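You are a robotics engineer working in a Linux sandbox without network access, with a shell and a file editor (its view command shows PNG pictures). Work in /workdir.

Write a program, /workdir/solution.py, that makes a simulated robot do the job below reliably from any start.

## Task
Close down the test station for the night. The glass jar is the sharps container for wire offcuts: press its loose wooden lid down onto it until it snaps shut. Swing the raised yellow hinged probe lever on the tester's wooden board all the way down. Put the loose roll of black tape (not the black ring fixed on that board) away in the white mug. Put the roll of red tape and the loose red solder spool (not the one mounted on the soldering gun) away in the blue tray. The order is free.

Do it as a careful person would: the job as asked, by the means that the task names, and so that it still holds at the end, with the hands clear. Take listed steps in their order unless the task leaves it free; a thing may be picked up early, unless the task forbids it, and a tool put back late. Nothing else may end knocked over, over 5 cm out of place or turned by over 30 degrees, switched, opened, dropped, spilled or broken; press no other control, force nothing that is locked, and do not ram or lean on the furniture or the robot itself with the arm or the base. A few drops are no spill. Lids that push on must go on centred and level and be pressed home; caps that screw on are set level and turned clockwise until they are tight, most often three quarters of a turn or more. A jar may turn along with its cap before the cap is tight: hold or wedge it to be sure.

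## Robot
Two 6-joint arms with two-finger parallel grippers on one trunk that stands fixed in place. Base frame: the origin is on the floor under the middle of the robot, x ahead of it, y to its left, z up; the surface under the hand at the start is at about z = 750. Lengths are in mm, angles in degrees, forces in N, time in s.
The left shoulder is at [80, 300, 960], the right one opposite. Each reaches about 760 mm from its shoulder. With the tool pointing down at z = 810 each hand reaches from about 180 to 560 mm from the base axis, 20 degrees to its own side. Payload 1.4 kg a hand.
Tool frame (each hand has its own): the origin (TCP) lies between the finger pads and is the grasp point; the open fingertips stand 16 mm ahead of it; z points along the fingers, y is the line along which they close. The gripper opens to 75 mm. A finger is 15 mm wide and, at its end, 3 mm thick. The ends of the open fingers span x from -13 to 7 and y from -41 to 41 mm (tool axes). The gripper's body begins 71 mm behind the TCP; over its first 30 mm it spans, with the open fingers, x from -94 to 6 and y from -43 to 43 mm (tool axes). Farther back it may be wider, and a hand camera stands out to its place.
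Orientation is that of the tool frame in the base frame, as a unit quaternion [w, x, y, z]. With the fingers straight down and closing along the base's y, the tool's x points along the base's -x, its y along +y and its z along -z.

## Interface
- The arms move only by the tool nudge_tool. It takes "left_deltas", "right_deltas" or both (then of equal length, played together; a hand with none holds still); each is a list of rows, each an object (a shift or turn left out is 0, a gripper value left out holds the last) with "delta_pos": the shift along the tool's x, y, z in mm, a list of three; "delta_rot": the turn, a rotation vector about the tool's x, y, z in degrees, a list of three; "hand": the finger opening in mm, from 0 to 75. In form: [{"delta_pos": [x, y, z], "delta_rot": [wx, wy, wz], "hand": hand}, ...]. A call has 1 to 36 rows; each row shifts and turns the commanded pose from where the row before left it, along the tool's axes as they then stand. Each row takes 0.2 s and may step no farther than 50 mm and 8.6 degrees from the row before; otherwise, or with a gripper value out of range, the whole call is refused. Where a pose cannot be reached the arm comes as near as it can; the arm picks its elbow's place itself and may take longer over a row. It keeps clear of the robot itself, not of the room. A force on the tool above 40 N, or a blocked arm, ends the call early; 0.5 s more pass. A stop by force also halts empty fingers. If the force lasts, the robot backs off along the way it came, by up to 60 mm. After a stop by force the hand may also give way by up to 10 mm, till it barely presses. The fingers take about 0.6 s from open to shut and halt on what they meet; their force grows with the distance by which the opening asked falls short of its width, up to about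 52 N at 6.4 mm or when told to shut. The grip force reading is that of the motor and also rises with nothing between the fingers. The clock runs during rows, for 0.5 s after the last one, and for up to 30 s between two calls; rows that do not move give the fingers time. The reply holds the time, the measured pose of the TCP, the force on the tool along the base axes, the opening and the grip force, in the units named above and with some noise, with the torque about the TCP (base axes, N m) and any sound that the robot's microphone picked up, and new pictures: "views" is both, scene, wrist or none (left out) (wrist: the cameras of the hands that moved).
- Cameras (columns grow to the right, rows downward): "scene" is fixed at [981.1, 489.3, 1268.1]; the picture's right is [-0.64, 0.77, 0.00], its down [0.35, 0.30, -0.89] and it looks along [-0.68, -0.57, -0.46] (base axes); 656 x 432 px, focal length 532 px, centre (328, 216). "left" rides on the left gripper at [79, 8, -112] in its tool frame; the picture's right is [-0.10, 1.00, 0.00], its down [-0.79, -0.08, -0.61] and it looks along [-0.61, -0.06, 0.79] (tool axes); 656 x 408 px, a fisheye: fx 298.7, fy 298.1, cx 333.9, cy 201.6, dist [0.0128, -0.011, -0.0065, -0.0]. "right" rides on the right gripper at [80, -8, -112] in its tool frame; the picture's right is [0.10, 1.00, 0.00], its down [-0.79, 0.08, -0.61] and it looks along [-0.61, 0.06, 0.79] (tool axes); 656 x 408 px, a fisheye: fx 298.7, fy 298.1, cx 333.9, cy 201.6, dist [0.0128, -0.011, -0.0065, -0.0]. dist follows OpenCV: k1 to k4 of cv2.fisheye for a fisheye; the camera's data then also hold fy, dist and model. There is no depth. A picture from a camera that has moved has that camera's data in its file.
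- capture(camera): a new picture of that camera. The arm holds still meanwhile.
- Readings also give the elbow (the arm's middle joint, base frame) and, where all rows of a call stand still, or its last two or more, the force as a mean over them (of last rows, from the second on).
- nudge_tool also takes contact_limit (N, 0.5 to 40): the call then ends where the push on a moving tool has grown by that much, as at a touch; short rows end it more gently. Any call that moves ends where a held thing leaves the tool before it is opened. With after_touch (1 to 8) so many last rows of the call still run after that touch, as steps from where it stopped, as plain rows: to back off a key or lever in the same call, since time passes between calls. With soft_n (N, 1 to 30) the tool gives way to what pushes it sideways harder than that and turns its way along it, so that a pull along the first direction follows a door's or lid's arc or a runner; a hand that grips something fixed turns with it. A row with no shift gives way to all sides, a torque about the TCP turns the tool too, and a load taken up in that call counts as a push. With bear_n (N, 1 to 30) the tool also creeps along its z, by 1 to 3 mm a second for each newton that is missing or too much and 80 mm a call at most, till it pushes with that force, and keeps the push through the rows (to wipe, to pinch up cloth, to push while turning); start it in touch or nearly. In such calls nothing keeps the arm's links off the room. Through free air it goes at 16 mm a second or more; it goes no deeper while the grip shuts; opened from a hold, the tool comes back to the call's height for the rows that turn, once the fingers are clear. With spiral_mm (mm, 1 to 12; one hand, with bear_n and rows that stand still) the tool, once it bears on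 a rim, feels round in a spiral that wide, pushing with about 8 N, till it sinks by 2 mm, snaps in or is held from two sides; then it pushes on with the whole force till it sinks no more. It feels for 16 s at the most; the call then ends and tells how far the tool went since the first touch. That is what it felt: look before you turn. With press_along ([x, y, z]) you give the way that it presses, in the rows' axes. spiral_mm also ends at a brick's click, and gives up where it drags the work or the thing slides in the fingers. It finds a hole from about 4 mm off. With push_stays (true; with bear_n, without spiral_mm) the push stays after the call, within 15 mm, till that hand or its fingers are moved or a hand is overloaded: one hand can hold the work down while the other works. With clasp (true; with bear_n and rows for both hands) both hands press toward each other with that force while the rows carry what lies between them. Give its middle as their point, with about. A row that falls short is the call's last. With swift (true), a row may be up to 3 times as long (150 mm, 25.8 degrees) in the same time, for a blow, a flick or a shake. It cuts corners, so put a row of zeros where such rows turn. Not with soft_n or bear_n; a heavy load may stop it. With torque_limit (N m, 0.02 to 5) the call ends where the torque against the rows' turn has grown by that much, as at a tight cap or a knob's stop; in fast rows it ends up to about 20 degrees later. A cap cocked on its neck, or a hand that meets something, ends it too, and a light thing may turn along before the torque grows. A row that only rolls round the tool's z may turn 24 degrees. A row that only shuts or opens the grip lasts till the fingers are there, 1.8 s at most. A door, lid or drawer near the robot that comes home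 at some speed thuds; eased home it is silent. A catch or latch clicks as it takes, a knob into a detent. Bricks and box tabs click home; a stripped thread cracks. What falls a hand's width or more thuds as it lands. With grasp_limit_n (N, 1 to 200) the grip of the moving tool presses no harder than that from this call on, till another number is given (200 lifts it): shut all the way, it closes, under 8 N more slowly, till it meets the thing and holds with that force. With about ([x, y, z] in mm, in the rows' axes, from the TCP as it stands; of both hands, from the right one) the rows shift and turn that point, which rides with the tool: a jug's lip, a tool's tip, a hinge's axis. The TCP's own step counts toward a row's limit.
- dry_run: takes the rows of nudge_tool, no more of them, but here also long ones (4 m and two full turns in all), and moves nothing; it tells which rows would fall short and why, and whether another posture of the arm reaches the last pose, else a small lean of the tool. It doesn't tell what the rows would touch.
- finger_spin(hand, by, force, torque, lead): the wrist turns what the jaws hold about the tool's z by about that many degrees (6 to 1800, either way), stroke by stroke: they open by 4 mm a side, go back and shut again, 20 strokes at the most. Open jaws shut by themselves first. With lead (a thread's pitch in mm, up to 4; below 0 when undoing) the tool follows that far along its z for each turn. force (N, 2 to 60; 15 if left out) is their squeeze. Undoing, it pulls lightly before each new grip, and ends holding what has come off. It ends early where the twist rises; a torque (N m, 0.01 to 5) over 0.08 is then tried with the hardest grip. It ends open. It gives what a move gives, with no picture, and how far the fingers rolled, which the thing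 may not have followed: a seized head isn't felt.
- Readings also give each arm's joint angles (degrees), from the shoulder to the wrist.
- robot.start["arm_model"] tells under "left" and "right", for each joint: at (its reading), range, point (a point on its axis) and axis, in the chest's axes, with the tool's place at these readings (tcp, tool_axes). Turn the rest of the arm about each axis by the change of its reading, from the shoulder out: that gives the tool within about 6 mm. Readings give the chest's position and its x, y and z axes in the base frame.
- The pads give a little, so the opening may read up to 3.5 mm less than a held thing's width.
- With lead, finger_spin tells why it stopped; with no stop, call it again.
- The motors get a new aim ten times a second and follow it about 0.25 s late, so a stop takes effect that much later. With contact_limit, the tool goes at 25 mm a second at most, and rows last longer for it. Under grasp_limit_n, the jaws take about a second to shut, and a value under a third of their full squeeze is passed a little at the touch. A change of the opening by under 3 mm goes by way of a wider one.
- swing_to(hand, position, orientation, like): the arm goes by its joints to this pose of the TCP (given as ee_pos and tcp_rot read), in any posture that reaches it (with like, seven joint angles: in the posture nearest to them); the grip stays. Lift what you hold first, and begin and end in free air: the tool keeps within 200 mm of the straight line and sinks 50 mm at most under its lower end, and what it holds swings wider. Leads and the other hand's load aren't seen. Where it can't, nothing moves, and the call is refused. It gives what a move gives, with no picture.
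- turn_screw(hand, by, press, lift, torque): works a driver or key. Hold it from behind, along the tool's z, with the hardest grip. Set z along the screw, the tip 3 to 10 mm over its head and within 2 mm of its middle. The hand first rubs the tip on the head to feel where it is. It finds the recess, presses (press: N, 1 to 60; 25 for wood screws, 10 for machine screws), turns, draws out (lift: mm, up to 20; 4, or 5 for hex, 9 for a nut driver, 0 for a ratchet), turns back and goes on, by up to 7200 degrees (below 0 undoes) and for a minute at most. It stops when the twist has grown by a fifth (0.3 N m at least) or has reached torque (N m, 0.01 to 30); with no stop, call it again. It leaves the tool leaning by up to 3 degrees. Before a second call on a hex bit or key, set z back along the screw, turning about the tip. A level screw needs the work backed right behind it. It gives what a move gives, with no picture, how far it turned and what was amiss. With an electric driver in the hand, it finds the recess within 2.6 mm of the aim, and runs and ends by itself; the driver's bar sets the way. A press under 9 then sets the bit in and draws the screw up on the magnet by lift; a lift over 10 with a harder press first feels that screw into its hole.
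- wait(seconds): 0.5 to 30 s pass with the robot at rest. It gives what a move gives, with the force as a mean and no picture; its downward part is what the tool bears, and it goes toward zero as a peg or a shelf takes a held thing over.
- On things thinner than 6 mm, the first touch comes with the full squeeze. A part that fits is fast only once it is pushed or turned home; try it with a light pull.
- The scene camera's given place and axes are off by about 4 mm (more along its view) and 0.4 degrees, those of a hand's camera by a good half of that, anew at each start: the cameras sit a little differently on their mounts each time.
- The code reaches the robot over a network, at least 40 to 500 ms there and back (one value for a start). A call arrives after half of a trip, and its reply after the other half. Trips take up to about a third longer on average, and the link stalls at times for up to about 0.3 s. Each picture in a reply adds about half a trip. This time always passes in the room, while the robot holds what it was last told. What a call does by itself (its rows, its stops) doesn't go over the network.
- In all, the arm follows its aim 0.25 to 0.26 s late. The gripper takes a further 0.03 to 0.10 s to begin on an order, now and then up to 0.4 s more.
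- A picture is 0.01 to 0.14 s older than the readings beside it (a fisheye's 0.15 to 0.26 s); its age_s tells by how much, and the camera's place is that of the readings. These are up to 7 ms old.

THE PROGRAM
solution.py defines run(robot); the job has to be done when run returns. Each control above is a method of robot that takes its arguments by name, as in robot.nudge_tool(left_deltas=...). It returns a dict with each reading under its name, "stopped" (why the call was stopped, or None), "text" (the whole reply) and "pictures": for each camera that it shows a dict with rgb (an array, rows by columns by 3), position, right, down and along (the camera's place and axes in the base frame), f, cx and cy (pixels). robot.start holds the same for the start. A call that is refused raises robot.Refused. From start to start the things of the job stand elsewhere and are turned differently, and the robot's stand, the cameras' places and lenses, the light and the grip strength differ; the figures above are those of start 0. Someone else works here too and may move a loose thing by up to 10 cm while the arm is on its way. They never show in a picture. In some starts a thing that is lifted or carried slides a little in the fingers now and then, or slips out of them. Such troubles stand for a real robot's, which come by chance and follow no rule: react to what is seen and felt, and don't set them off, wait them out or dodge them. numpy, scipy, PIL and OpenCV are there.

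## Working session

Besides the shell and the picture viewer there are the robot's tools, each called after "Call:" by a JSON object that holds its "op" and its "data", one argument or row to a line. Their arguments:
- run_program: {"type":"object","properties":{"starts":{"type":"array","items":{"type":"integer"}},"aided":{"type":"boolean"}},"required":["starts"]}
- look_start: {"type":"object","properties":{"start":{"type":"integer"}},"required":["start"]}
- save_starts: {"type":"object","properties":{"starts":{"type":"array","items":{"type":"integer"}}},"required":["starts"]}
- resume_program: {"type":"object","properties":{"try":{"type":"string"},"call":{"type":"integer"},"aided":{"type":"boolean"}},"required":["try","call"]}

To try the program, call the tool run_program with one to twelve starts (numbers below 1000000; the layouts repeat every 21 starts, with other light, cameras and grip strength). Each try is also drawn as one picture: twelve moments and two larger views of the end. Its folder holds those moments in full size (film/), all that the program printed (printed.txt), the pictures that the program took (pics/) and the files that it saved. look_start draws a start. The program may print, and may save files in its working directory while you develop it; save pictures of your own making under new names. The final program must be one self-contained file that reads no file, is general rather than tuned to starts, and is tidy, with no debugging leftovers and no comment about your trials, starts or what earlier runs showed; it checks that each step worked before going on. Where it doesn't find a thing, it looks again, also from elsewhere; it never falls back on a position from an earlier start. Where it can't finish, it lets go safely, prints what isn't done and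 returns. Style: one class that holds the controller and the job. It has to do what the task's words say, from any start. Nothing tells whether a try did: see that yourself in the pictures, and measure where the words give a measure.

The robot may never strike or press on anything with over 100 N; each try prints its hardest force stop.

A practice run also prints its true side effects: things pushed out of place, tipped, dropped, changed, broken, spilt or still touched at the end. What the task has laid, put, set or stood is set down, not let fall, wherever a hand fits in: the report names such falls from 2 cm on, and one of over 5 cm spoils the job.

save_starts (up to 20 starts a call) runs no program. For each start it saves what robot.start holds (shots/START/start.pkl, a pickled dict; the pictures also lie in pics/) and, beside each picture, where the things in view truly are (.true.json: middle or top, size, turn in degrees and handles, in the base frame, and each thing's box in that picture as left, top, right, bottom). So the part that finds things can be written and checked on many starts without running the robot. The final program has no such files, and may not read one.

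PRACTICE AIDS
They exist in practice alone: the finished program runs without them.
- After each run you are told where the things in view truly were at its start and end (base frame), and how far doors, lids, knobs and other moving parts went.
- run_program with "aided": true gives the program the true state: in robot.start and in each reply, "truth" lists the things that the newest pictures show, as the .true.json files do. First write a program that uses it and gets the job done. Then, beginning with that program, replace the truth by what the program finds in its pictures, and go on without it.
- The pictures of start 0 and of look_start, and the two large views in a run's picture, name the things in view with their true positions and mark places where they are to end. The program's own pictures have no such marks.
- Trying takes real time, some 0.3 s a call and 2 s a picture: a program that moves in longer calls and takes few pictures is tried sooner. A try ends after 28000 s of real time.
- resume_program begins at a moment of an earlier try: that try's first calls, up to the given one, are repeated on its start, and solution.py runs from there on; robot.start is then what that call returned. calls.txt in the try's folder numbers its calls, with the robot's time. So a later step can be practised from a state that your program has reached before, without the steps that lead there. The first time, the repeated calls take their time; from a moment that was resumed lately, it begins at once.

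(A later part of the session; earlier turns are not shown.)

Call:
{"op": "run_program", "data": {
  "starts": [212,213,214,215,216,217,218,219,220,221,222,223]
}}

```text
start 212: the program ran to its end; ended at 208 s after 117 calls; force stops 0; side effects: none; picture: runs/036_start212/film.png
truly, at the start (base frame, mm): glass storage jar middle [495.0, -28.0, 792.0], turned -135.0 degrees; probe lever middle [534.0, -246.0, 823.0], turned to 95.0 degrees (shut 0.0, open 95.0); insulating tape middle [586.0, 193.0, 759.0], turned 158.0 degrees; mug middle [634.0, 38.0, 797.0], turned -88.0 degrees; solder spool middle [445.0, 103.0, 764.0], turned 10.0 degrees; blue tray middle [361.0, -119.0, 765.0], turned -133.0 degrees; insulating tape middle [385.0, 19.0, 759.0], turned -43.0 degrees; soldering gun plug middle [455.0, 125.0, 665.0], turned -135.0 degrees; gun power switch middle [664.0, 307.0, 786.0], slid to 8.0 (shut 0.0, open 8.0); kitchen scale middle [226.0, -247.0, 759.0], turned -135.0 degrees; soldering gun middle [700.0, 338.0, 766.0], turned -133.0 degrees; lid middle [492.0, -32.0, 844.0], turned -135.0 degrees; long-nose pliers middle [722.0, 234.0, 755.0], turned -162.0 degrees; solder feed trigger middle [718.0, 385.0, 763.0], slid to -0.0 (shut 0.0, open 9.0); short wire middle [491.0, -24.0, 756.0], turned -135.0 degrees; pliers handle middle [719.0, 199.0, 755.0], turned to 17.0 degrees (shut 0.0, open 32.0)
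truly, at the end (base frame, mm): glass storage jar middle [495.0, -28.0, 792.0], turned -135.0 degrees; probe lever middle [497.0, -209.0, 780.0], turned to -0.0 degrees (shut 0.0, open 95.0); mug middle [634.0, 38.0, 797.0], turned -88.0 degrees; solder spool middle [330.0, -88.0, 768.0], turned -47.0 degrees; blue tray middle [361.0, -119.0, 765.0], turned -133.0 degrees; insulating tape middle [391.0, -147.0, 763.0], turned -138.0 degrees; kitchen scale middle [226.0, -247.0, 759.0], turned -135.0 degrees; led tester cord middle [514.0, -343.0, 776.0]; fume fan plug middle [445.0, -530.0, 787.0], turned -135.0 degrees; led tester plug middle [516.0, -460.0, 787.0], turned -135.0 degrees; fume fan cord middle [576.0, -314.0, 761.0]; test button middle [625.0, -206.0, 817.0], slid to -0.0 (shut 0.0, open 4.0); lid middle [495.0, -28.0, 838.0], turned -137.0 degrees; soldering gun plug middle [455.0, 125.0, 665.0], turned -135.0 degrees; voltage dial middle [660.0, -177.0, 820.0], turned to 0.0 degrees (shut -40.0, open 40.0); gun power switch middle [664.0, 307.0, 786.0], slid to 8.0 (shut 0.0, open 8.0)
truly, parts that move: probe lever turns from 0 (shut) to 95 (open) degrees: 95 at the start, -0 to 95 on the way, -0 at the end; gun power switch slides from 0 (shut) to 8 (open) mm: 8 at the start, 8 to 8 on the way, 8 at the end; solder feed trigger slides from 0 (shut) to 9 (open) mm: -0 at the start, -0 to -0 on the way, -0 at the end; pliers handle turns from 0 (shut) to 32 (open) degrees: 17 at the start, 17 to 17 on the way, 17 at the end; test button slides from 0 (shut) to 4 (open) mm: -0 at the start, -0 to -0 on the way, -0 at the end; voltage dial turns from -40 (shut) to 40 (open) degrees: 0 at the start, 0 to 0 on the way, 0 at the end; tester power switch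 slides from 0 (shut) to 12 (open) mm: 0 at the start, 0 to 0 on the way, 0 at the end
The test station is closed down.

start 213: the program ran to its end; ended at 207 s after 120 calls; force stops 0; side effects: none; picture: runs/036_start213/film.png
truly, at the start (base frame, mm): glass storage jar middle [420.0, -20.0, 792.0], turned -90.0 degrees; probe lever middle [601.0, -146.0, 823.0], turned to 95.0 degrees (shut 0.0, open 95.0); insulating tape middle [337.0, 179.0, 759.0], turned -176.0 degrees; mug middle [470.0, 93.0, 797.0], turned 11.0 degrees; solder spool middle [293.0, 89.0, 764.0], turned 135.0 degrees; blue tray middle [375.0, -180.0, 765.0], turned -87.0 degrees; insulating tape middle [326.0, -52.0, 759.0], turned -87.0 degrees; pliers handle middle [418.0, 299.0, 755.0], turned to 17.0 degrees (shut 0.0, open 32.0); long-nose pliers middle [395.0, 327.0, 755.0], turned -117.0 degrees; kitchen scale middle [385.0, -365.0, 759.0], turned -90.0 degrees; gun power switch middle [302.0, 337.0, 786.0], slid to 8.0 (shut 0.0, open 8.0); soldering gun middle [306.0, 384.0, 766.0], turned -88.0 degrees; lamp cap middle [447.0, 396.0, 756.0], turned -31.0 degrees; steel wool middle [525.0, 265.0, 768.0], turned -90.0 degrees; steel dish middle [525.0, 265.0, 759.0], turned -90.0 degrees; kitchen scale tare button middle [299.0, -420.0, 769.0], slid to -0.0 (shut 0.0, open 2.0)
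truly, at the end (base frame, mm): glass storage jar middle [420.0, -20.0, 792.0], turned -90.0 degrees; probe lever middle [549.0, -146.0, 780.0], turned to -0.0 degrees (shut 0.0, open 95.0); insulating tape middle [451.0, 90.0, 766.0], turned 179.0 degrees; mug middle [470.0, 93.0, 797.0], turned 11.0 degrees; solder spool middle [326.0, -184.0, 768.0], turned 103.0 degrees; blue tray middle [375.0, -180.0, 765.0], turned -87.0 degrees; insulating tape middle [419.0, -191.0, 763.0], turned 172.0 degrees; gun power switch middle [302.0, 337.0, 786.0], slid to 8.0 (shut 0.0, open 8.0); soldering gun middle [306.0, 384.0, 766.0], turned -88.0 degrees; kitchen scale tare button middle [299.0, -420.0, 769.0], slid to -0.0 (shut 0.0, open 2.0); kitchen scale middle [385.0, -365.0, 759.0], turned -90.0 degrees; long-nose pliers middle [395.0, 327.0, 755.0], turned -117.0 degrees; solder feed trigger middle [285.0, 430.0, 763.0], slid to -0.0 (shut 0.0, open 9.0); pliers handle middle [418.0, 299.0, 755.0], turned to 17.0 degrees (shut 0.0, open 32.0); plastic chip middle [330.0, 445.0, 751.0], turned -90.0 degrees; lamp cap middle [447.0, 396.0, 756.0], turned -31.0 degrees
truly, parts that move: probe lever turns from 0 (shut) to 95 (open) degrees: 95 at the start, -0 to 95 on the way, -0 at the end; pliers handle turns from 0 (shut) to 32 (open) degrees: 17 at the start, 17 to 17 on the way, 17 at the end; gun power switch slides from 0 (shut) to 8 (open) mm: 8 at the start, 8 to 8 on the way, 8 at the end; kitchen scale tare button slides from 0 (shut) to 2 (open) mm: -0 at the start, -0 to -0 on the way, -0 at the end; solder feed trigger slides from 0 (shut) to 9 (open) mm: -0 at the start, -0 to -0 on the way, -0 at the end; test button slides from 0 (shut) to 4 (open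) mm: -0 at the start, -0 to -0 on the way, -0 at the end; voltage dial turns from -40 (shut) to 40 (open) degrees: 0 at the start, 0 to 0 on the way, 0 at the end; tester power switch slides from 0 (shut) to 12 (open) mm: 0 at the start, 0 to 0 on the way, 0 at the end
The test station is closed down.

start 214: the program ran to its end; ended at 243 s after 121 calls; force stops 0; side effects: none; picture: runs/036_start214/film.png
truly, at the start (base frame, mm): glass storage jar middle [530.0, -64.0, 792.0], turned -135.0 degrees; probe lever middle [570.0, -281.0, 823.0], turned to 95.0 degrees (shut 0.0, open 95.0); insulating tape middle [625.0, 160.0, 759.0], turned -130.0 degrees; mug middle [604.0, 32.0, 797.0], turned -134.0 degrees; solder spool middle [525.0, 92.0, 764.0], turned 40.0 degrees; blue tray middle [356.0, -120.0, 765.0], turned -140.0 degrees; insulating tape middle [415.0, 13.0, 759.0], turned 129.0 degrees; kitchen scale middle [262.0, -283.0, 759.0], turned -135.0 degrees; led tester cord middle [550.0, -379.0, 776.0]; fume fan cord middle [612.0, -350.0, 761.0]; led tester plug middle [552.0, -495.0, 787.0], turned -135.0 degrees; lid middle [527.0, -67.0, 844.0], turned -135.0 degrees; test button middle [660.0, -242.0, 817.0], slid to -0.0 (shut 0.0, open 4.0); fume fan plug middle [481.0, -566.0, 787.0], turned -135.0 degrees; short wire middle [539.0, -72.0, 756.0], turned -135.0 degrees; short wire middle [535.0, -68.0, 756.0], turned -135.0 degrees
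truly, at the end (base frame, mm): glass storage jar middle [530.0, -63.0, 792.0], turned -135.0 degrees; probe lever middle [532.0, -244.0, 780.0], turned to -0.0 degrees (shut 0.0, open 95.0); mug middle [604.0, 32.0, 797.0], turned -134.0 degrees; solder spool middle [380.0, -152.0, 768.0], turned 10.0 degrees; blue tray middle [352.0, -122.0, 765.0], turned -140.0 degrees; insulating tape middle [325.0, -87.0, 763.0], turned 111.0 degrees; kitchen scale middle [262.0, -283.0, 759.0], turned -135.0 degrees; kitchen scale tare button middle [162.0, -261.0, 769.0], slid to -0.0 (shut 0.0, open 2.0); led tester cord middle [550.0, -379.0, 776.0]; fume fan plug middle [481.0, -566.0, 787.0], turned -135.0 degrees; led tester plug middle [552.0, -495.0, 787.0], turned -135.0 degrees; lid middle [531.0, -63.0, 838.0], turned -135.0 degrees; fume fan cord middle [612.0, -350.0, 761.0]; test button middle [660.0, -242.0, 817.0], slid to -0.0 (shut 0.0, open 4.0); soldering gun plug middle [490.0, 90.0, 665.0], turned -135.0 degrees; voltage dial middle [696.0, -212.0, 820.0], turned to 0.0 degrees (shut -40.0, open 40.0)
truly, parts that move: probe lever turns from 0 (shut) to 95 (open) degrees: 95 at the start, -0 to 95 on the way, -0 at the end; test button slides from 0 (shut) to 4 (open) mm: -0 at the start, -0 to -0 on the way, -0 at the end; voltage dial turns from -40 (shut) to 40 (open) degrees: 0 at the start, 0 to 0 on the way, 0 at the end; kitchen scale tare button slides from 0 (shut) to 2 (open) mm: -0 at the start, -0 to -0 on the way, -0 at the end; tester power switch slides from 0 (shut) to 12 (open) mm: 0 at the start, 0 to 0 on the way, 0 at the end; top bench drawer unit drawer slides from 0 (shut) to 315 (open) mm: 0 at the start, 0 to 0 on the way, 0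 at the end; pliers handle turns from 0 (shut) to 32 (open) degrees: 17 at the start, 17 to 17 on the way, 17 at the end; gun power switch slides from 0 (shut) to 8 (open) mm: 8 at the start, 8 to 8 on the way, 8 at the end
The test station is closed down.

start 215: the program ran to its end; ended at 252 s after 144 calls; force stops 0; side effects: none; picture: runs/036_start215/film.png
truly, at the start (base frame, mm): glass storage jar middle [495.0, -28.0, 792.0], turned -135.0 degrees; probe lever middle [534.0, -246.0, 823.0], turned to 95.0 degrees (shut 0.0, open 95.0); insulating tape middle [538.0, 165.0, 759.0], turned -131.0 degrees; mug middle [584.0, 47.0, 797.0], turned -64.0 degrees; solder spool middle [468.0, 110.0, 764.0], turned 158.0 degrees; blue tray middle [316.0, -62.0, 765.0], turned 46.0 degrees; insulating tape middle [386.0, 48.0, 759.0], turned 34.0 degrees; kitchen scale middle [226.0, -247.0, 759.0], turned -135.0 degrees; lid middle [492.0, -32.0, 844.0], turned -135.0 degrees; led tester cord middle [514.0, -343.0, 776.0]; soldering gun plug middle [455.0, 125.0, 665.0], turned -135.0 degrees; test button middle [625.0, -206.0, 817.0], slid to -0.0 (shut 0.0, open 4.0)
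truly, at the end (base frame, mm): glass storage jar middle [495.0, -28.0, 792.0], turned -135.0 degrees; probe lever middle [497.0, -209.0, 780.0], turned to -0.0 degrees (shut 0.0, open 95.0); mug middle [584.0, 47.0, 797.0], turned -64.0 degrees; solder spool middle [283.0, -27.0, 768.0], turned 51.0 degrees; blue tray middle [316.0, -62.0, 765.0], turned 46.0 degrees; insulating tape middle [349.0, -90.0, 763.0], turned 18.0 degrees; kitchen scale middle [226.0, -247.0, 759.0], turned -135.0 degrees; led tester cord middle [514.0, -343.0, 776.0]; led tester plug middle [516.0, -460.0, 787.0], turned -135.0 degrees; fume fan plug middle [445.0, -530.0, 787.0], turned -135.0 degrees; fume fan cord middle [576.0, -314.0, 761.0]; test button middle [625.0, -206.0, 817.0], slid to -0.0 (shut 0.0, open 4.0); lid middle [496.0, -27.0, 838.0], turned -139.0 degrees; soldering gun plug middle [455.0, 125.0, 665.0], turned -135.0 degrees; voltage dial middle [660.0, -177.0, 820.0], turned to 0.0 degrees (shut -40.0, open 40.0); soldering gun middle [700.0, 338.0, 766.0], turned -133.0 degrees
truly, parts that move: probe lever turns from 0 (shut) to 95 (open) degrees: 95 at the start, -0 to 95 on the way, -0 at the end; test button slides from 0 (shut) to 4 (open) mm: -0 at the start, -0 to -0 on the way, -0 at the end; voltage dial turns from -40 (shut) to 40 (open) degrees: 0 at the start, 0 to 0 on the way, 0 at the end; tester power switch slides from 0 (shut) to 12 (open) mm: 0 at the start, 0 to 0 on the way, 0 at the end; pliers handle turns from 0 (shut) to 32 (open) degrees: 17 at the start, 17 to 17 on the way, 17 at the end; kitchen scale tare button slides from 0 (shut) to 2 (open) mm: -0 at the start, -0 to -0 on the way, -0 at the end; gun power switch slides from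 0 (shut) to 8 (open) mm: 8 at the start, 8 to 8 on the way, 8 at the end
lid: the lid is still askew
The test station is closed down.

start 216: the program ran to its end; ended at 213 s after 120 calls; force stops 0; side effects: none; picture: runs/036_start216/film.png
truly, at the start (base frame, mm): glass storage jar middle [530.0, 7.0, 792.0], turned -135.0 degrees; probe lever middle [570.0, -210.0, 823.0], turned to 95.0 degrees (shut 0.0, open 95.0); insulating tape middle [588.0, 203.0, 759.0], turned -20.0 degrees; mug middle [663.0, 79.0, 797.0], turned 43.0 degrees; solder spool middle [511.0, 117.0, 764.0], turned 61.0 degrees; blue tray middle [385.0, -74.0, 765.0], turned -132.0 degrees; insulating tape middle [433.0, 54.0, 759.0], turned -42.0 degrees; led tester cord middle [550.0, -308.0, 776.0]; kitchen scale middle [262.0, -212.0, 759.0], turned -135.0 degrees; led tester plug middle [552.0, -424.0, 787.0], turned -135.0 degrees; fume fan plug middle [481.0, -495.0, 787.0], turned -135.0 degrees; fume fan cord middle [612.0, -279.0, 761.0]; soldering gun plug middle [490.0, 160.0, 665.0], turned -135.0 degrees; test button middle [660.0, -171.0, 817.0], slid to -0.0 (shut 0.0, open 4.0); lid middle [527.0, 3.0, 844.0], turned -135.0 degrees; voltage dial middle [696.0, -141.0, 820.0], turned to 0.0 degrees (shut -40.0, open 40.0)
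truly, at the end (base frame, mm): glass storage jar middle [530.0, 7.0, 792.0], turned -135.0 degrees; probe lever middle [532.0, -173.0, 780.0], turned to -0.0 degrees (shut 0.0, open 95.0); mug middle [663.0, 79.0, 797.0], turned 43.0 degrees; solder spool middle [348.0, -43.0, 768.0], turned 89.0 degrees; blue tray middle [385.0, -74.0, 765.0], turned -132.0 degrees; insulating tape middle [416.0, -106.0, 763.0], turned -42.0 degrees; kitchen scale middle [262.0, -212.0, 759.0], turned -135.0 degrees; kitchen scale tare button middle [162.0, -190.0, 769.0], slid to -0.0 (shut 0.0, open 2.0); fume fan plug middle [481.0, -495.0, 787.0], turned -135.0 degrees; led tester cord middle [550.0, -308.0, 776.0]; led tester plug middle [552.0, -424.0, 787.0], turned -135.0 degrees; fume fan cord middle [612.0, -279.0, 761.0]; soldering gun plug middle [490.0, 160.0, 665.0], turned -135.0 degrees; test button middle [660.0, -171.0, 817.0], slid to -0.0 (shut 0.0, open 4.0); lid middle [530.0, 7.0, 837.0], turned -136.0 degrees
truly, parts that move: probe lever turns from 0 (shut) to 95 (open) degrees: 95 at the start, 0 to 95 on the way, -0 at the end; test button slides from 0 (shut) to 4 (open) mm: -0 at the start, -0 to -0 on the way, -0 at the end; voltage dial turns from -40 (shut) to 40 (open) degrees: 0 at the start, 0 to 0 on the way, 0 at the end; kitchen scale tare button slides from 0 (shut) to 2 (open) mm: -0 at the start, -0 to -0 on the way, -0 at the end; tester power switch slides from 0 (shut) to 12 (open) mm: 0 at the start, 0 to 0 on the way, 0 at the end; top bench drawer unit drawer slides from 0 (shut) to 315 (open) mm: 0 at the start, 0 to 0 on the way, 0 at the end; pliers handle turns from 0 (shut) to 32 (open) degrees: 17 at the start, 17 to 17 on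 the way, 17 at the end; gun power switch slides from 0 (shut) to 8 (open) mm: 8 at the start, 8 to 8 on the way, 8 at the end
The test station is closed down.

start 217: the program ran to its end; ended at 200 s after 123 calls; force stops 0; side effects: none; picture: runs/036_start217/film.png
truly, at the start (base frame, mm): glass storage jar middle [495.0, -28.0, 792.0], turned -135.0 degrees; probe lever middle [534.0, -246.0, 823.0], turned to 95.0 degrees (shut 0.0, open 95.0); insulating tape middle [591.0, 165.0, 759.0], turned 80.0 degrees; mug middle [630.0, 50.0, 797.0], turned -135.0 degrees; solder spool middle [445.0, 127.0, 764.0], turned -160.0 degrees; blue tray middle [327.0, -99.0, 765.0], turned -133.0 degrees; insulating tape middle [381.0, 22.0, 759.0], turned 25.0 degrees; led tester cord middle [514.0, -343.0, 776.0]; kitchen scale middle [226.0, -247.0, 759.0], turned -135.0 degrees; led tester plug middle [516.0, -460.0, 787.0], turned -135.0 degrees; fume fan cord middle [576.0, -314.0, 761.0]; fume fan plug middle [445.0, -530.0, 787.0], turned -135.0 degrees; test button middle [625.0, -206.0, 817.0], slid to -0.0 (shut 0.0, open 4.0); soldering gun plug middle [455.0, 125.0, 665.0], turned -135.0 degrees; lid middle [492.0, -32.0, 844.0], turned -135.0 degrees; voltage dial middle [660.0, -177.0, 820.0], turned to 0.0 degrees (shut -40.0, open 40.0)
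truly, at the end (base frame, mm): glass storage jar middle [495.0, -28.0, 792.0], turned -135.0 degrees; probe lever middle [497.0, -209.0, 780.0], turned to -0.0 degrees (shut 0.0, open 95.0); mug middle [630.0, 50.0, 797.0], turned -135.0 degrees; solder spool middle [290.0, -63.0, 768.0], turned 167.0 degrees; blue tray middle [327.0, -99.0, 765.0], turned -133.0 degrees; insulating tape middle [353.0, -124.0, 763.0], turned 86.0 degrees; kitchen scale middle [226.0, -247.0, 759.0], turned -135.0 degrees; led tester cord middle [514.0, -343.0, 776.0]; fume fan plug middle [445.0, -530.0, 787.0], turned -135.0 degrees; led tester plug middle [516.0, -460.0, 787.0], turned -135.0 degrees; fume fan cord middle [576.0, -314.0, 761.0]; lid middle [496.0, -28.0, 838.0], turned -135.0 degrees; test button middle [625.0, -206.0, 817.0], slid to -0.0 (shut 0.0, open 4.0); soldering gun plug middle [455.0, 125.0, 665.0], turned -135.0 degrees; voltage dial middle [660.0, -177.0, 820.0], turned to 0.0 degrees (shut -40.0, open 40.0); soldering gun middle [700.0, 338.0, 766.0], turned -133.0 degrees
truly, parts that move: probe lever turns from 0 (shut) to 95 (open) degrees: 95 at the start, -0 to 95 on the way, -0 at the end; test button slides from 0 (shut) to 4 (open) mm: -0 at the start, -0 to -0 on the way, -0 at the end; voltage dial turns from -40 (shut) to 40 (open) degrees: 0 at the start, 0 to 0 on the way, 0 at the end; tester power switch slides from 0 (shut) to 12 (open) mm: 0 at the start, 0 to 0 on the way, 0 at the end; kitchen scale tare button slides from 0 (shut) to 2 (open) mm: -0 at the start, -0 to -0 on the way, -0 at the end; pliers handle turns from 0 (shut) to 32 (open) degrees: 17 at the start, 17 to 17 on the way, 17 at the end; gun power switch slides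 from 0 (shut) to 8 (open) mm: 8 at the start, 8 to 8 on the way, 8 at the end
The test station is closed down.

start 218: the program ran to its end; ended at 281 s after 152 calls; force stops 0; side effects: none; picture: runs/036_start218/film.png
truly, at the start (base frame, mm): glass storage jar middle [495.0, -28.0, 792.0], turned -135.0 degrees; probe lever middle [534.0, -246.0, 823.0], turned to 95.0 degrees (shut 0.0, open 95.0); insulating tape middle [566.0, 178.0, 759.0], turned 175.0 degrees; mug middle [626.0, 45.0, 797.0], turned -109.0 degrees; solder spool middle [492.0, 110.0, 764.0], turned -146.0 degrees; blue tray middle [333.0, -73.0, 765.0], turned -134.0 degrees; insulating tape middle [378.0, 47.0, 759.0], turned -28.0 degrees; led tester cord middle [514.0, -343.0, 776.0]; fume fan cord middle [576.0, -314.0, 761.0]; kitchen scale middle [226.0, -247.0, 759.0], turned -135.0 degrees; led tester plug middle [516.0, -460.0, 787.0], turned -135.0 degrees; fume fan plug middle [445.0, -530.0, 787.0], turned -135.0 degrees; test button middle [625.0, -206.0, 817.0], slid to -0.0 (shut 0.0, open 4.0); soldering gun plug middle [455.0, 125.0, 665.0], turned -135.0 degrees; lid middle [492.0, -32.0, 844.0], turned -135.0 degrees; voltage dial middle [660.0, -177.0, 820.0], turned to 0.0 degrees (shut -40.0, open 40.0)
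truly, at the end (base frame, mm): glass storage jar middle [495.0, -28.0, 792.0], turned -135.0 degrees; probe lever middle [497.0, -209.0, 780.0], turned to -0.0 degrees (shut 0.0, open 95.0); mug middle [626.0, 45.0, 797.0], turned -109.0 degrees; solder spool middle [296.0, -36.0, 768.0], turned -174.0 degrees; blue tray middle [333.0, -73.0, 765.0], turned -134.0 degrees; insulating tape middle [365.0, -104.0, 763.0], turned -61.0 degrees; kitchen scale middle [226.0, -247.0, 759.0], turned -135.0 degrees; led tester cord middle [514.0, -343.0, 776.0]; fume fan plug middle [445.0, -530.0, 787.0], turned -135.0 degrees; led tester plug middle [516.0, -460.0, 787.0], turned -135.0 degrees; fume fan cord middle [576.0, -314.0, 761.0]; test button middle [625.0, -206.0, 817.0], slid to -0.0 (shut 0.0, open 4.0); lid middle [496.0, -27.0, 838.0], turned -139.0 degrees; soldering gun plug middle [455.0, 125.0, 665.0], turned -135.0 degrees; voltage dial middle [660.0, -177.0, 820.0], turned to 0.0 degrees (shut -40.0, open 40.0); soldering gun middle [700.0, 338.0, 766.0], turned -133.0 degrees
truly, parts that move: probe lever turns from 0 (shut) to 95 (open) degrees: 95 at the start, -0 to 95 on the way, -0 at the end; test button slides from 0 (shut) to 4 (open) mm: -0 at the start, -0 to -0 on the way, -0 at the end; voltage dial turns from -40 (shut) to 40 (open) degrees: 0 at the start, 0 to 0 on the way, 0 at the end; tester power switch slides from 0 (shut) to 12 (open) mm: 0 at the start, 0 to 0 on the way, 0 at the end; kitchen scale tare button slides from 0 (shut) to 2 (open) mm: -0 at the start, -0 to -0 on the way, -0 at the end; pliers handle turns from 0 (shut) to 32 (open) degrees: 17 at the start, 17 to 17 on the way, 17 at the end; top bench drawer unit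 drawer slides from 0 (shut) to 315 (open) mm: 0 at the start, 0 to 0 on the way, 0 at the end; gun power switch slides from 0 (shut) to 8 (open) mm: 8 at the start, 8 to 8 on the way, 8 at the end
lid: the lid is still askew
red tape: the red tape has been moved
The test station is closed down.

start 219: the program ran to its end; ended at 211 s after 121 calls; force stops 0; side effects: none; picture: runs/036_start219/film.png
truly, at the start (base frame, mm): glass storage jar middle [530.0, -64.0, 792.0], turned -135.0 degrees; probe lever middle [570.0, -281.0, 823.0], turned to 95.0 degrees (shut 0.0, open 95.0); insulating tape middle [581.0, 111.0, 759.0], turned -163.0 degrees; mug middle [661.0, 25.0, 797.0], turned 73.0 degrees; solder spool middle [495.0, 71.0, 764.0], turned -135.0 degrees; blue tray middle [371.0, -151.0, 765.0], turned -136.0 degrees; insulating tape middle [455.0, 10.0, 759.0], turned -44.0 degrees; kitchen scale tare button middle [162.0, -261.0, 769.0], slid to -0.0 (shut 0.0, open 2.0); kitchen scale middle [262.0, -283.0, 759.0], turned -135.0 degrees; lid middle [527.0, -67.0, 844.0], turned -135.0 degrees
truly, at the end (base frame, mm): glass storage jar middle [530.0, -64.0, 792.0], turned -135.0 degrees; probe lever middle [532.0, -244.0, 780.0], turned to -0.0 degrees (shut 0.0, open 95.0); mug middle [661.0, 25.0, 797.0], turned 73.0 degrees; solder spool middle [338.0, -114.0, 768.0], turned 168.0 degrees; blue tray middle [371.0, -151.0, 765.0], turned -135.0 degrees; insulating tape middle [393.0, -191.0, 763.0], turned -148.0 degrees; kitchen scale middle [262.0, -283.0, 759.0], turned -135.0 degrees; kitchen scale tare button middle [162.0, -261.0, 769.0], slid to -0.0 (shut 0.0, open 2.0); led tester cord middle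 [550.0, -379.0, 776.0]; fume fan plug middle [481.0, -566.0, 787.0], turned -135.0 degrees; led tester plug middle [552.0, -495.0, 787.0], turned -135.0 degrees; lid middle [531.0, -63.0, 838.0], turned -134.0 degrees; fume fan cord middle [612.0, -350.0, 761.0]; test button middle [660.0, -242.0, 817.0], slid to -0.0 (shut 0.0, open 4.0); soldering gun plug middle [490.0, 90.0, 665.0], turned -135.0 degrees
truly, parts that move: probe lever turns from 0 (shut) to 95 (open) degrees: 95 at the start, -0 to 95 on the way, -0 at the end; kitchen scale tare button slides from 0 (shut) to 2 (open) mm: -0 at the start, -0 to -0 on the way, -0 at the end; test button slides from 0 (shut) to 4 (open) mm: -0 at the start, -0 to -0 on the way, -0 at the end; voltage dial turns from -40 (shut) to 40 (open) degrees: 0 at the start, 0 to 0 on the way, 0 at the end; tester power switch slides from 0 (shut) to 12 (open) mm: 0 at the start, 0 to 0 on the way, 0 at the end; top bench drawer unit drawer slides from 0 (shut) to 315 (open) mm: 0 at the start, 0 to 0 on the way, 0 at the end; pliers handle turns from 0 (shut) to 32 (open) degrees: 17 at the start, 17 to 17 on the way, 17 at the end; gun power switch slides from 0 (shut) to 8 (open) mm: 8 at the start, 8 to 8 on the way, 8 at the end
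black tape: the black tape has been moved
The test station is closed down.

start 220: the program ran to its end; ended at 230 s after 128 calls; force stops 0; side effects: none; picture: runs/036_start220/film.png
truly, at the start (base frame, mm): glass storage jar middle [495.0, -28.0, 792.0], turned -135.0 degrees; probe lever middle [534.0, -246.0, 823.0], turned to 95.0 degrees (shut 0.0, open 95.0); insulating tape middle [545.0, 165.0, 759.0], turned 35.0 degrees; mug middle [602.0, 51.0, 797.0], turned 116.0 degrees; solder spool middle [477.0, 83.0, 764.0], turned -38.0 degrees; blue tray middle [334.0, -99.0, 765.0], turned 51.0 degrees; insulating tape middle [407.0, 30.0, 759.0], turned 75.0 degrees; led tester cord middle [514.0, -343.0, 776.0]; kitchen scale middle [226.0, -247.0, 759.0], turned -135.0 degrees; fume fan cord middle [576.0, -314.0, 761.0]; led tester plug middle [516.0, -460.0, 787.0], turned -135.0 degrees; fume fan plug middle [445.0, -530.0, 787.0], turned -135.0 degrees; test button middle [625.0, -206.0, 817.0], slid to -0.0 (shut 0.0, open 4.0); soldering gun plug middle [455.0, 125.0, 665.0], turned -135.0 degrees; lid middle [492.0, -32.0, 844.0], turned -135.0 degrees; voltage dial middle [660.0, -177.0, 820.0], turned to 0.0 degrees (shut -40.0, open 40.0)
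truly, at the end (base frame, mm): glass storage jar middle [495.0, -28.0, 792.0], turned -135.0 degrees; probe lever middle [497.0, -209.0, 780.0], turned to -0.0 degrees (shut 0.0, open 95.0); mug middle [602.0, 51.0, 797.0], turned 116.0 degrees; solder spool middle [366.0, -126.0, 768.0], turned -21.0 degrees; blue tray middle [330.0, -104.0, 765.0], turned 52.0 degrees; insulating tape middle [295.0, -72.0, 763.0], turned 135.0 degrees; kitchen scale middle [226.0, -247.0, 759.0], turned -135.0 degrees; led tester cord middle [514.0, -343.0, 776.0]; fume fan plug middle [445.0, -530.0, 787.0], turned -135.0 degrees; led tester plug middle [516.0, -460.0, 787.0], turned -135.0 degrees; fume fan cord middle [576.0, -314.0, 761.0]; lid middle [495.0, -28.0, 838.0], turned -137.0 degrees; test button middle [625.0, -206.0, 817.0], slid to -0.0 (shut 0.0, open 4.0); soldering gun plug middle [455.0, 125.0, 665.0], turned -135.0 degrees; voltage dial middle [660.0, -177.0, 820.0], turned to 0.0 degrees (shut -40.0, open 40.0); soldering gun middle [700.0, 338.0, 766.0], turned -133.0 degrees
truly, parts that move: probe lever turns from 0 (shut) to 95 (open) degrees: 95 at the start, -0 to 95 on the way, -0 at the end; test button slides from 0 (shut) to 4 (open) mm: -0 at the start, -0 to -0 on the way, -0 at the end; voltage dial turns from -40 (shut) to 40 (open) degrees: 0 at the start, 0 to 0 on the way, 0 at the end; tester power switch slides from 0 (shut) to 12 (open) mm: 0 at the start, 0 to 0 on the way, 0 at the end; gun power switch slides from 0 (shut) to 8 (open) mm: 8 at the start, 8 to 8 on the way, 8 at the end; pliers handle turns from 0 (shut) to 32 (open) degrees: 17 at the start, 17 to 17 on the way, 17 at the end; kitchen scale tare button slides from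 0 (shut) to 2 (open) mm: -0 at the start, -0 to -0 on the way, -0 at the end
red tape: the red tape has been moved
The test station is closed down.

start 221: the program ran to its end; ended at 213 s after 122 calls; force stops 0; side effects: none; picture: runs/036_start221/film.png
truly, at the start (base frame, mm): glass storage jar middle [495.0, -28.0, 792.0], turned -135.0 degrees; probe lever middle [534.0, -246.0, 823.0], turned to 95.0 degrees (shut 0.0, open 95.0); insulating tape middle [564.0, 152.0, 759.0], turned -29.0 degrees; mug middle [627.0, 44.0, 797.0], turned -97.0 degrees; solder spool middle [459.0, 86.0, 764.0], turned 175.0 degrees; blue tray middle [350.0, -110.0, 765.0], turned -132.0 degrees; insulating tape middle [392.0, 21.0, 759.0], turned -114.0 degrees; led tester cord middle [514.0, -343.0, 776.0]; kitchen scale middle [226.0, -247.0, 759.0], turned -135.0 degrees; led tester plug middle [516.0, -460.0, 787.0], turned -135.0 degrees; fume fan cord middle [576.0, -314.0, 761.0]; fume fan plug middle [445.0, -530.0, 787.0], turned -135.0 degrees; test button middle [625.0, -206.0, 817.0], slid to -0.0 (shut 0.0, open 4.0); soldering gun plug middle [455.0, 125.0, 665.0], turned -135.0 degrees; lid middle [492.0, -32.0, 844.0], turned -135.0 degrees; voltage dial middle [660.0, -177.0, 820.0], turned to 0.0 degrees (shut -40.0, open 40.0)
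truly, at the end (base frame, mm): glass storage jar middle [495.0, -28.0, 792.0], turned -135.0 degrees; probe lever middle [497.0, -209.0, 780.0], turned to -0.0 degrees (shut 0.0, open 95.0); mug middle [627.0, 44.0, 797.0], turned -97.0 degrees; solder spool middle [315.0, -76.0, 768.0], turned -168.0 degrees; blue tray middle [351.0, -109.0, 765.0], turned -132.0 degrees; insulating tape middle [382.0, -137.0, 763.0], turned -144.0 degrees; kitchen scale middle [226.0, -247.0, 759.0], turned -135.0 degrees; led tester cord middle [514.0, -343.0, 776.0]; fume fan plug middle [445.0, -530.0, 787.0], turned -135.0 degrees; led tester plug middle [516.0, -460.0, 787.0], turned -135.0 degrees; fume fan cord middle [576.0, -314.0, 761.0]; test button middle [625.0, -206.0, 817.0], slid to -0.0 (shut 0.0, open 4.0); lid middle [495.0, -28.0, 837.0], turned -134.0 degrees; soldering gun plug middle [455.0, 125.0, 665.0], turned -135.0 degrees; voltage dial middle [660.0, -177.0, 820.0], turned to 0.0 degrees (shut -40.0, open 40.0); soldering gun middle [700.0, 338.0, 766.0], turned -133.0 degrees
truly, parts that move: probe lever turns from 0 (shut) to 95 (open) degrees: 95 at the start, -0 to 95 on the way, -0 at the end; test button slides from 0 (shut) to 4 (open) mm: -0 at the start, -0 to -0 on the way, -0 at the end; voltage dial turns from -40 (shut) to 40 (open) degrees: 0 at the start, 0 to 0 on the way, 0 at the end; tester power switch slides from 0 (shut) to 12 (open) mm: 0 at the start, 0 to 0 on the way, 0 at the end; pliers handle turns from 0 (shut) to 32 (open) degrees: 17 at the start, 17 to 17 on the way, 17 at the end; kitchen scale tare button slides from 0 (shut) to 2 (open) mm: -0 at the start, -0 to -0 on the way, -0 at the end; gun power switch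 slides from 0 (shut) to 8 (open) mm: 8 at the start, 8 to 8 on the way, 8 at the end
The test station is closed down.

start 222: the program ran to its end; ended at 247 s after 129 calls; force stops 0; side effects: none; picture: runs/036_start222/film.png
truly, at the start (base frame, mm): glass storage jar middle [530.0, 7.0, 792.0], turned -135.0 degrees; probe lever middle [570.0, -210.0, 823.0], turned to 95.0 degrees (shut 0.0, open 95.0); insulating tape middle [610.0, 211.0, 759.0], turned -176.0 degrees; mug middle [670.0, 133.0, 797.0], turned 45.0 degrees; solder spool middle [513.0, 123.0, 764.0], turned -22.0 degrees; blue tray middle [385.0, -74.0, 765.0], turned -132.0 degrees; insulating tape middle [416.0, 77.0, 759.0], turned -112.0 degrees; led tester cord middle [550.0, -308.0, 776.0]; kitchen scale middle [262.0, -212.0, 759.0], turned -135.0 degrees; led tester plug middle [552.0, -424.0, 787.0], turned -135.0 degrees; fume fan plug middle [481.0, -495.0, 787.0], turned -135.0 degrees; fume fan cord middle [612.0, -279.0, 761.0]; soldering gun plug middle [490.0, 160.0, 665.0], turned -135.0 degrees; test button middle [660.0, -171.0, 817.0], slid to -0.0 (shut 0.0, open 4.0); lid middle [527.0, 3.0, 844.0], turned -135.0 degrees; voltage dial middle [696.0, -141.0, 820.0], turned to 0.0 degrees (shut -40.0, open 40.0)
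truly, at the end (base frame, mm): glass storage jar middle [530.0, 7.0, 792.0], turned -135.0 degrees; probe lever middle [532.0, -173.0, 780.0], turned to -0.0 degrees (shut 0.0, open 95.0); mug middle [670.0, 133.0, 797.0], turned 45.0 degrees; solder spool middle [350.0, -42.0, 768.0], turned 10.0 degrees; blue tray middle [385.0, -74.0, 765.0], turned -132.0 degrees; insulating tape middle [422.0, -101.0, 763.0], turned -130.0 degrees; kitchen scale middle [262.0, -212.0, 759.0], turned -135.0 degrees; kitchen scale tare button middle [162.0, -190.0, 769.0], slid to -0.0 (shut 0.0, open 2.0); fume fan plug middle [481.0, -495.0, 787.0], turned -135.0 degrees; led tester cord middle [550.0, -308.0, 776.0]; led tester plug middle [552.0, -424.0, 787.0], turned -135.0 degrees; fume fan cord middle [612.0, -279.0, 761.0]; soldering gun plug middle [490.0, 160.0, 665.0], turned -135.0 degrees; lid middle [531.0, 8.0, 838.0], turned -135.0 degrees; test button middle [660.0, -171.0, 817.0], slid to -0.0 (shut 0.0, open 4.0)
truly, parts that move: probe lever turns from 0 (shut) to 95 (open) degrees: 95 at the start, -0 to 95 on the way, -0 at the end; test button slides from 0 (shut) to 4 (open) mm: -0 at the start, -0 to -0 on the way, -0 at the end; voltage dial turns from -40 (shut) to 40 (open) degrees: 0 at the start, 0 to 0 on the way, 0 at the end; top bench drawer unit drawer slides from 0 (shut) to 315 (open) mm: 0 at the start, 0 to 0 on the way, 0 at the end; kitchen scale tare button slides from 0 (shut) to 2 (open) mm: -0 at the start, -0 to -0 on the way, -0 at the end; tester power switch slides from 0 (shut) to 12 (open) mm: 0 at the start, 0 to 0 on the way, 0 at the end; pliers handle turns from 0 (shut) to 32 (open) degrees: 17 at the start, 17 to 17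 on the way, 17 at the end; gun power switch slides from 0 (shut) to 8 (open) mm: 8 at the start, 8 to 8 on the way, 8 at the end
The test station is closed down.

start 223: the program ran to its end; ended at 243 s after 150 calls; force stops 0; side effects: none; picture: runs/036_start223/film.png
truly, at the start (base frame, mm): glass storage jar middle [495.0, -28.0, 792.0], turned -135.0 degrees; probe lever middle [534.0, -246.0, 823.0], turned to 95.0 degrees (shut 0.0, open 95.0); insulating tape middle [561.0, 159.0, 759.0], turned -30.0 degrees; mug middle [635.0, 98.0, 797.0], turned 45.0 degrees; solder spool middle [429.0, 109.0, 764.0], turned 123.0 degrees; blue tray middle [366.0, -144.0, 765.0], turned -140.0 degrees; insulating tape middle [383.0, 13.0, 759.0], turned 41.0 degrees; led tester cord middle [514.0, -343.0, 776.0]; fume fan cord middle [576.0, -314.0, 761.0]; kitchen scale middle [226.0, -247.0, 759.0], turned -135.0 degrees; led tester plug middle [516.0, -460.0, 787.0], turned -135.0 degrees; fume fan plug middle [445.0, -530.0, 787.0], turned -135.0 degrees; test button middle [625.0, -206.0, 817.0], slid to -0.0 (shut 0.0, open 4.0); soldering gun plug middle [455.0, 125.0, 665.0], turned -135.0 degrees; lid middle [492.0, -32.0, 844.0], turned -135.0 degrees; voltage dial middle [660.0, -177.0, 820.0], turned to 0.0 degrees (shut -40.0, open 40.0)
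truly, at the end (base frame, mm): glass storage jar middle [502.0, -23.0, 792.0], turned -135.0 degrees; probe lever middle [497.0, -209.0, 780.0], turned to -0.0 degrees (shut 0.0, open 95.0); mug middle [635.0, 98.0, 797.0], turned 45.0 degrees; solder spool middle [332.0, -107.0, 768.0], turned 114.0 degrees; blue tray middle [366.0, -144.0, 765.0], turned -140.0 degrees; insulating tape middle [393.0, -177.0, 763.0], turned -73.0 degrees; kitchen scale middle [226.0, -247.0, 759.0], turned -135.0 degrees; led tester cord middle [514.0, -343.0, 776.0]; fume fan plug middle [445.0, -530.0, 787.0], turned -135.0 degrees; led tester plug middle [516.0, -460.0, 787.0], turned -135.0 degrees; fume fan cord middle [576.0, -314.0, 761.0]; test button middle [625.0, -206.0, 817.0], slid to -0.0 (shut 0.0, open 4.0); lid middle [502.0, -22.0, 838.0], turned -139.0 degrees; soldering gun plug middle [455.0, 125.0, 665.0], turned -135.0 degrees; voltage dial middle [660.0, -177.0, 820.0], turned to 0.0 degrees (shut -40.0, open 40.0); soldering gun middle [700.0, 338.0, 766.0], turned -133.0 degrees
truly, parts that move: probe lever turns from 0 (shut) to 95 (open) degrees: 95 at the start, -0 to 95 on the way, -0 at the end; test button slides from 0 (shut) to 4 (open) mm: -0 at the start, -0 to -0 on the way, -0 at the end; voltage dial turns from -40 (shut) to 40 (open) degrees: 0 at the start, 0 to 0 on the way, 0 at the end; tester power switch slides from 0 (shut) to 12 (open) mm: 0 at the start, 0 to 0 on the way, 0 at the end; pliers handle turns from 0 (shut) to 32 (open) degrees: 17 at the start, 17 to 17 on the way, 17 at the end; gun power switch slides from 0 (shut) to 8 (open) mm: 8 at the start, 8 to 8 on the way, 8 at the end
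lid: the lid is still askew
The test station is closed down.
```

View /workdir/runs/036_start213/film.png

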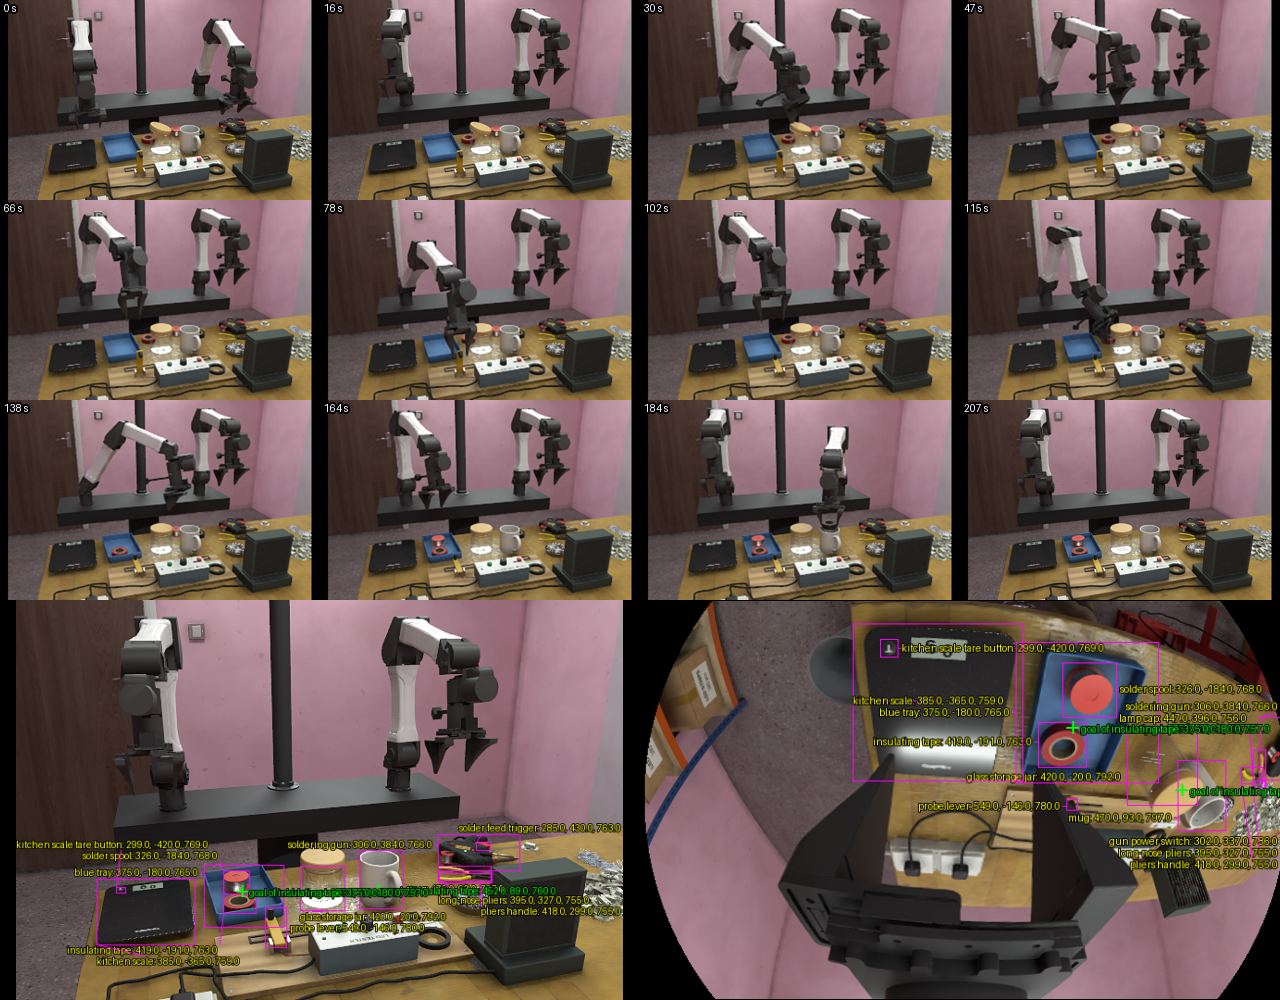

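View /workdir/runs/036_start223/film.png

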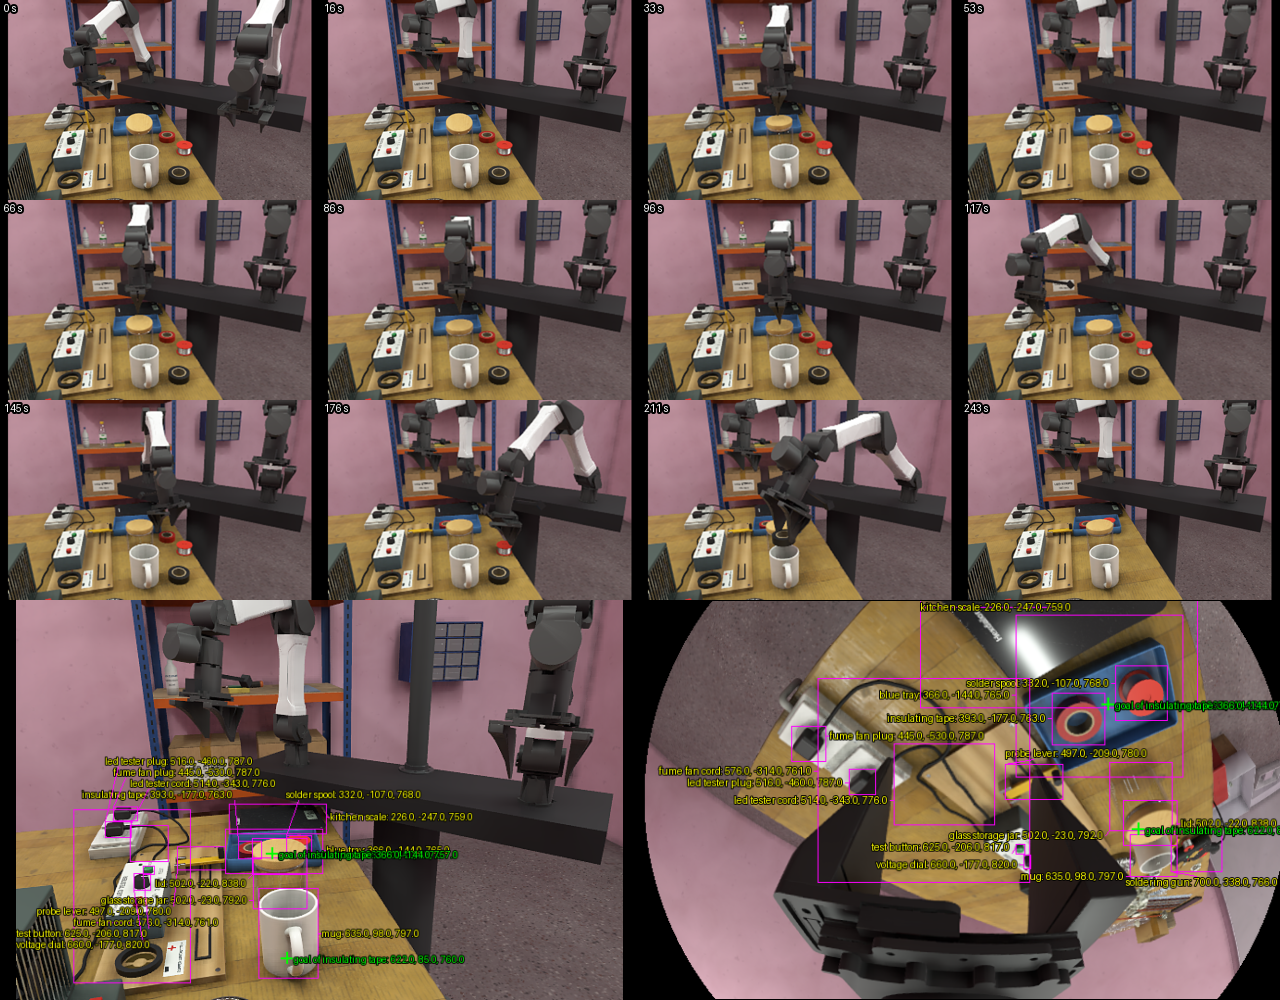

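```bash
cd /workdir/runs; ls 036_start223 036_start223/film; for d in 036_start2*; do echo "== $d"; grep -i -E "heard|thud|snap" $d/calls.txt | cut -c1-200 | head; done; head -20 036_start223/calls.txt | cut -c1-200
```

```text
036_start223:
calls.txt
film
film.png
pics
printed.txt
solution.py

036_start223/film:
00_0s.png
01_16s.png
02_33s.png
03_53s.png
04_66s.png
05_86s.png
06_96s.png
07_117s.png
08_145s.png
09_176s.png
10_211s.png
11_243s.png
== 036_start212
== 036_start213
== 036_start214
== 036_start215
== 036_start216
== 036_start217
== 036_start218
== 036_start219
== 036_start220
== 036_start221
== 036_start222
== 036_start223
1 0.8 s nudge_tool
2 3.0 s nudge_tool
3 5.4 s nudge_tool
4 5.4 s capture
5 7.7 s nudge_tool
6 9.9 s nudge_tool
7 12.1 s nudge_tool
8 12.2 s capture
9 15.5 s nudge_tool
10 15.6 s capture
11 17.8 s nudge_tool
12 21.0 s nudge_tool
13 21.1 s capture
14 24.1 s nudge_tool
15 24.2 s capture
16 27.5 s nudge_tool
17 29.7 s nudge_tool
18 31.1 s nudge_tool
19 31.9 s nudge_tool
20 33.1 s nudge_tool
```

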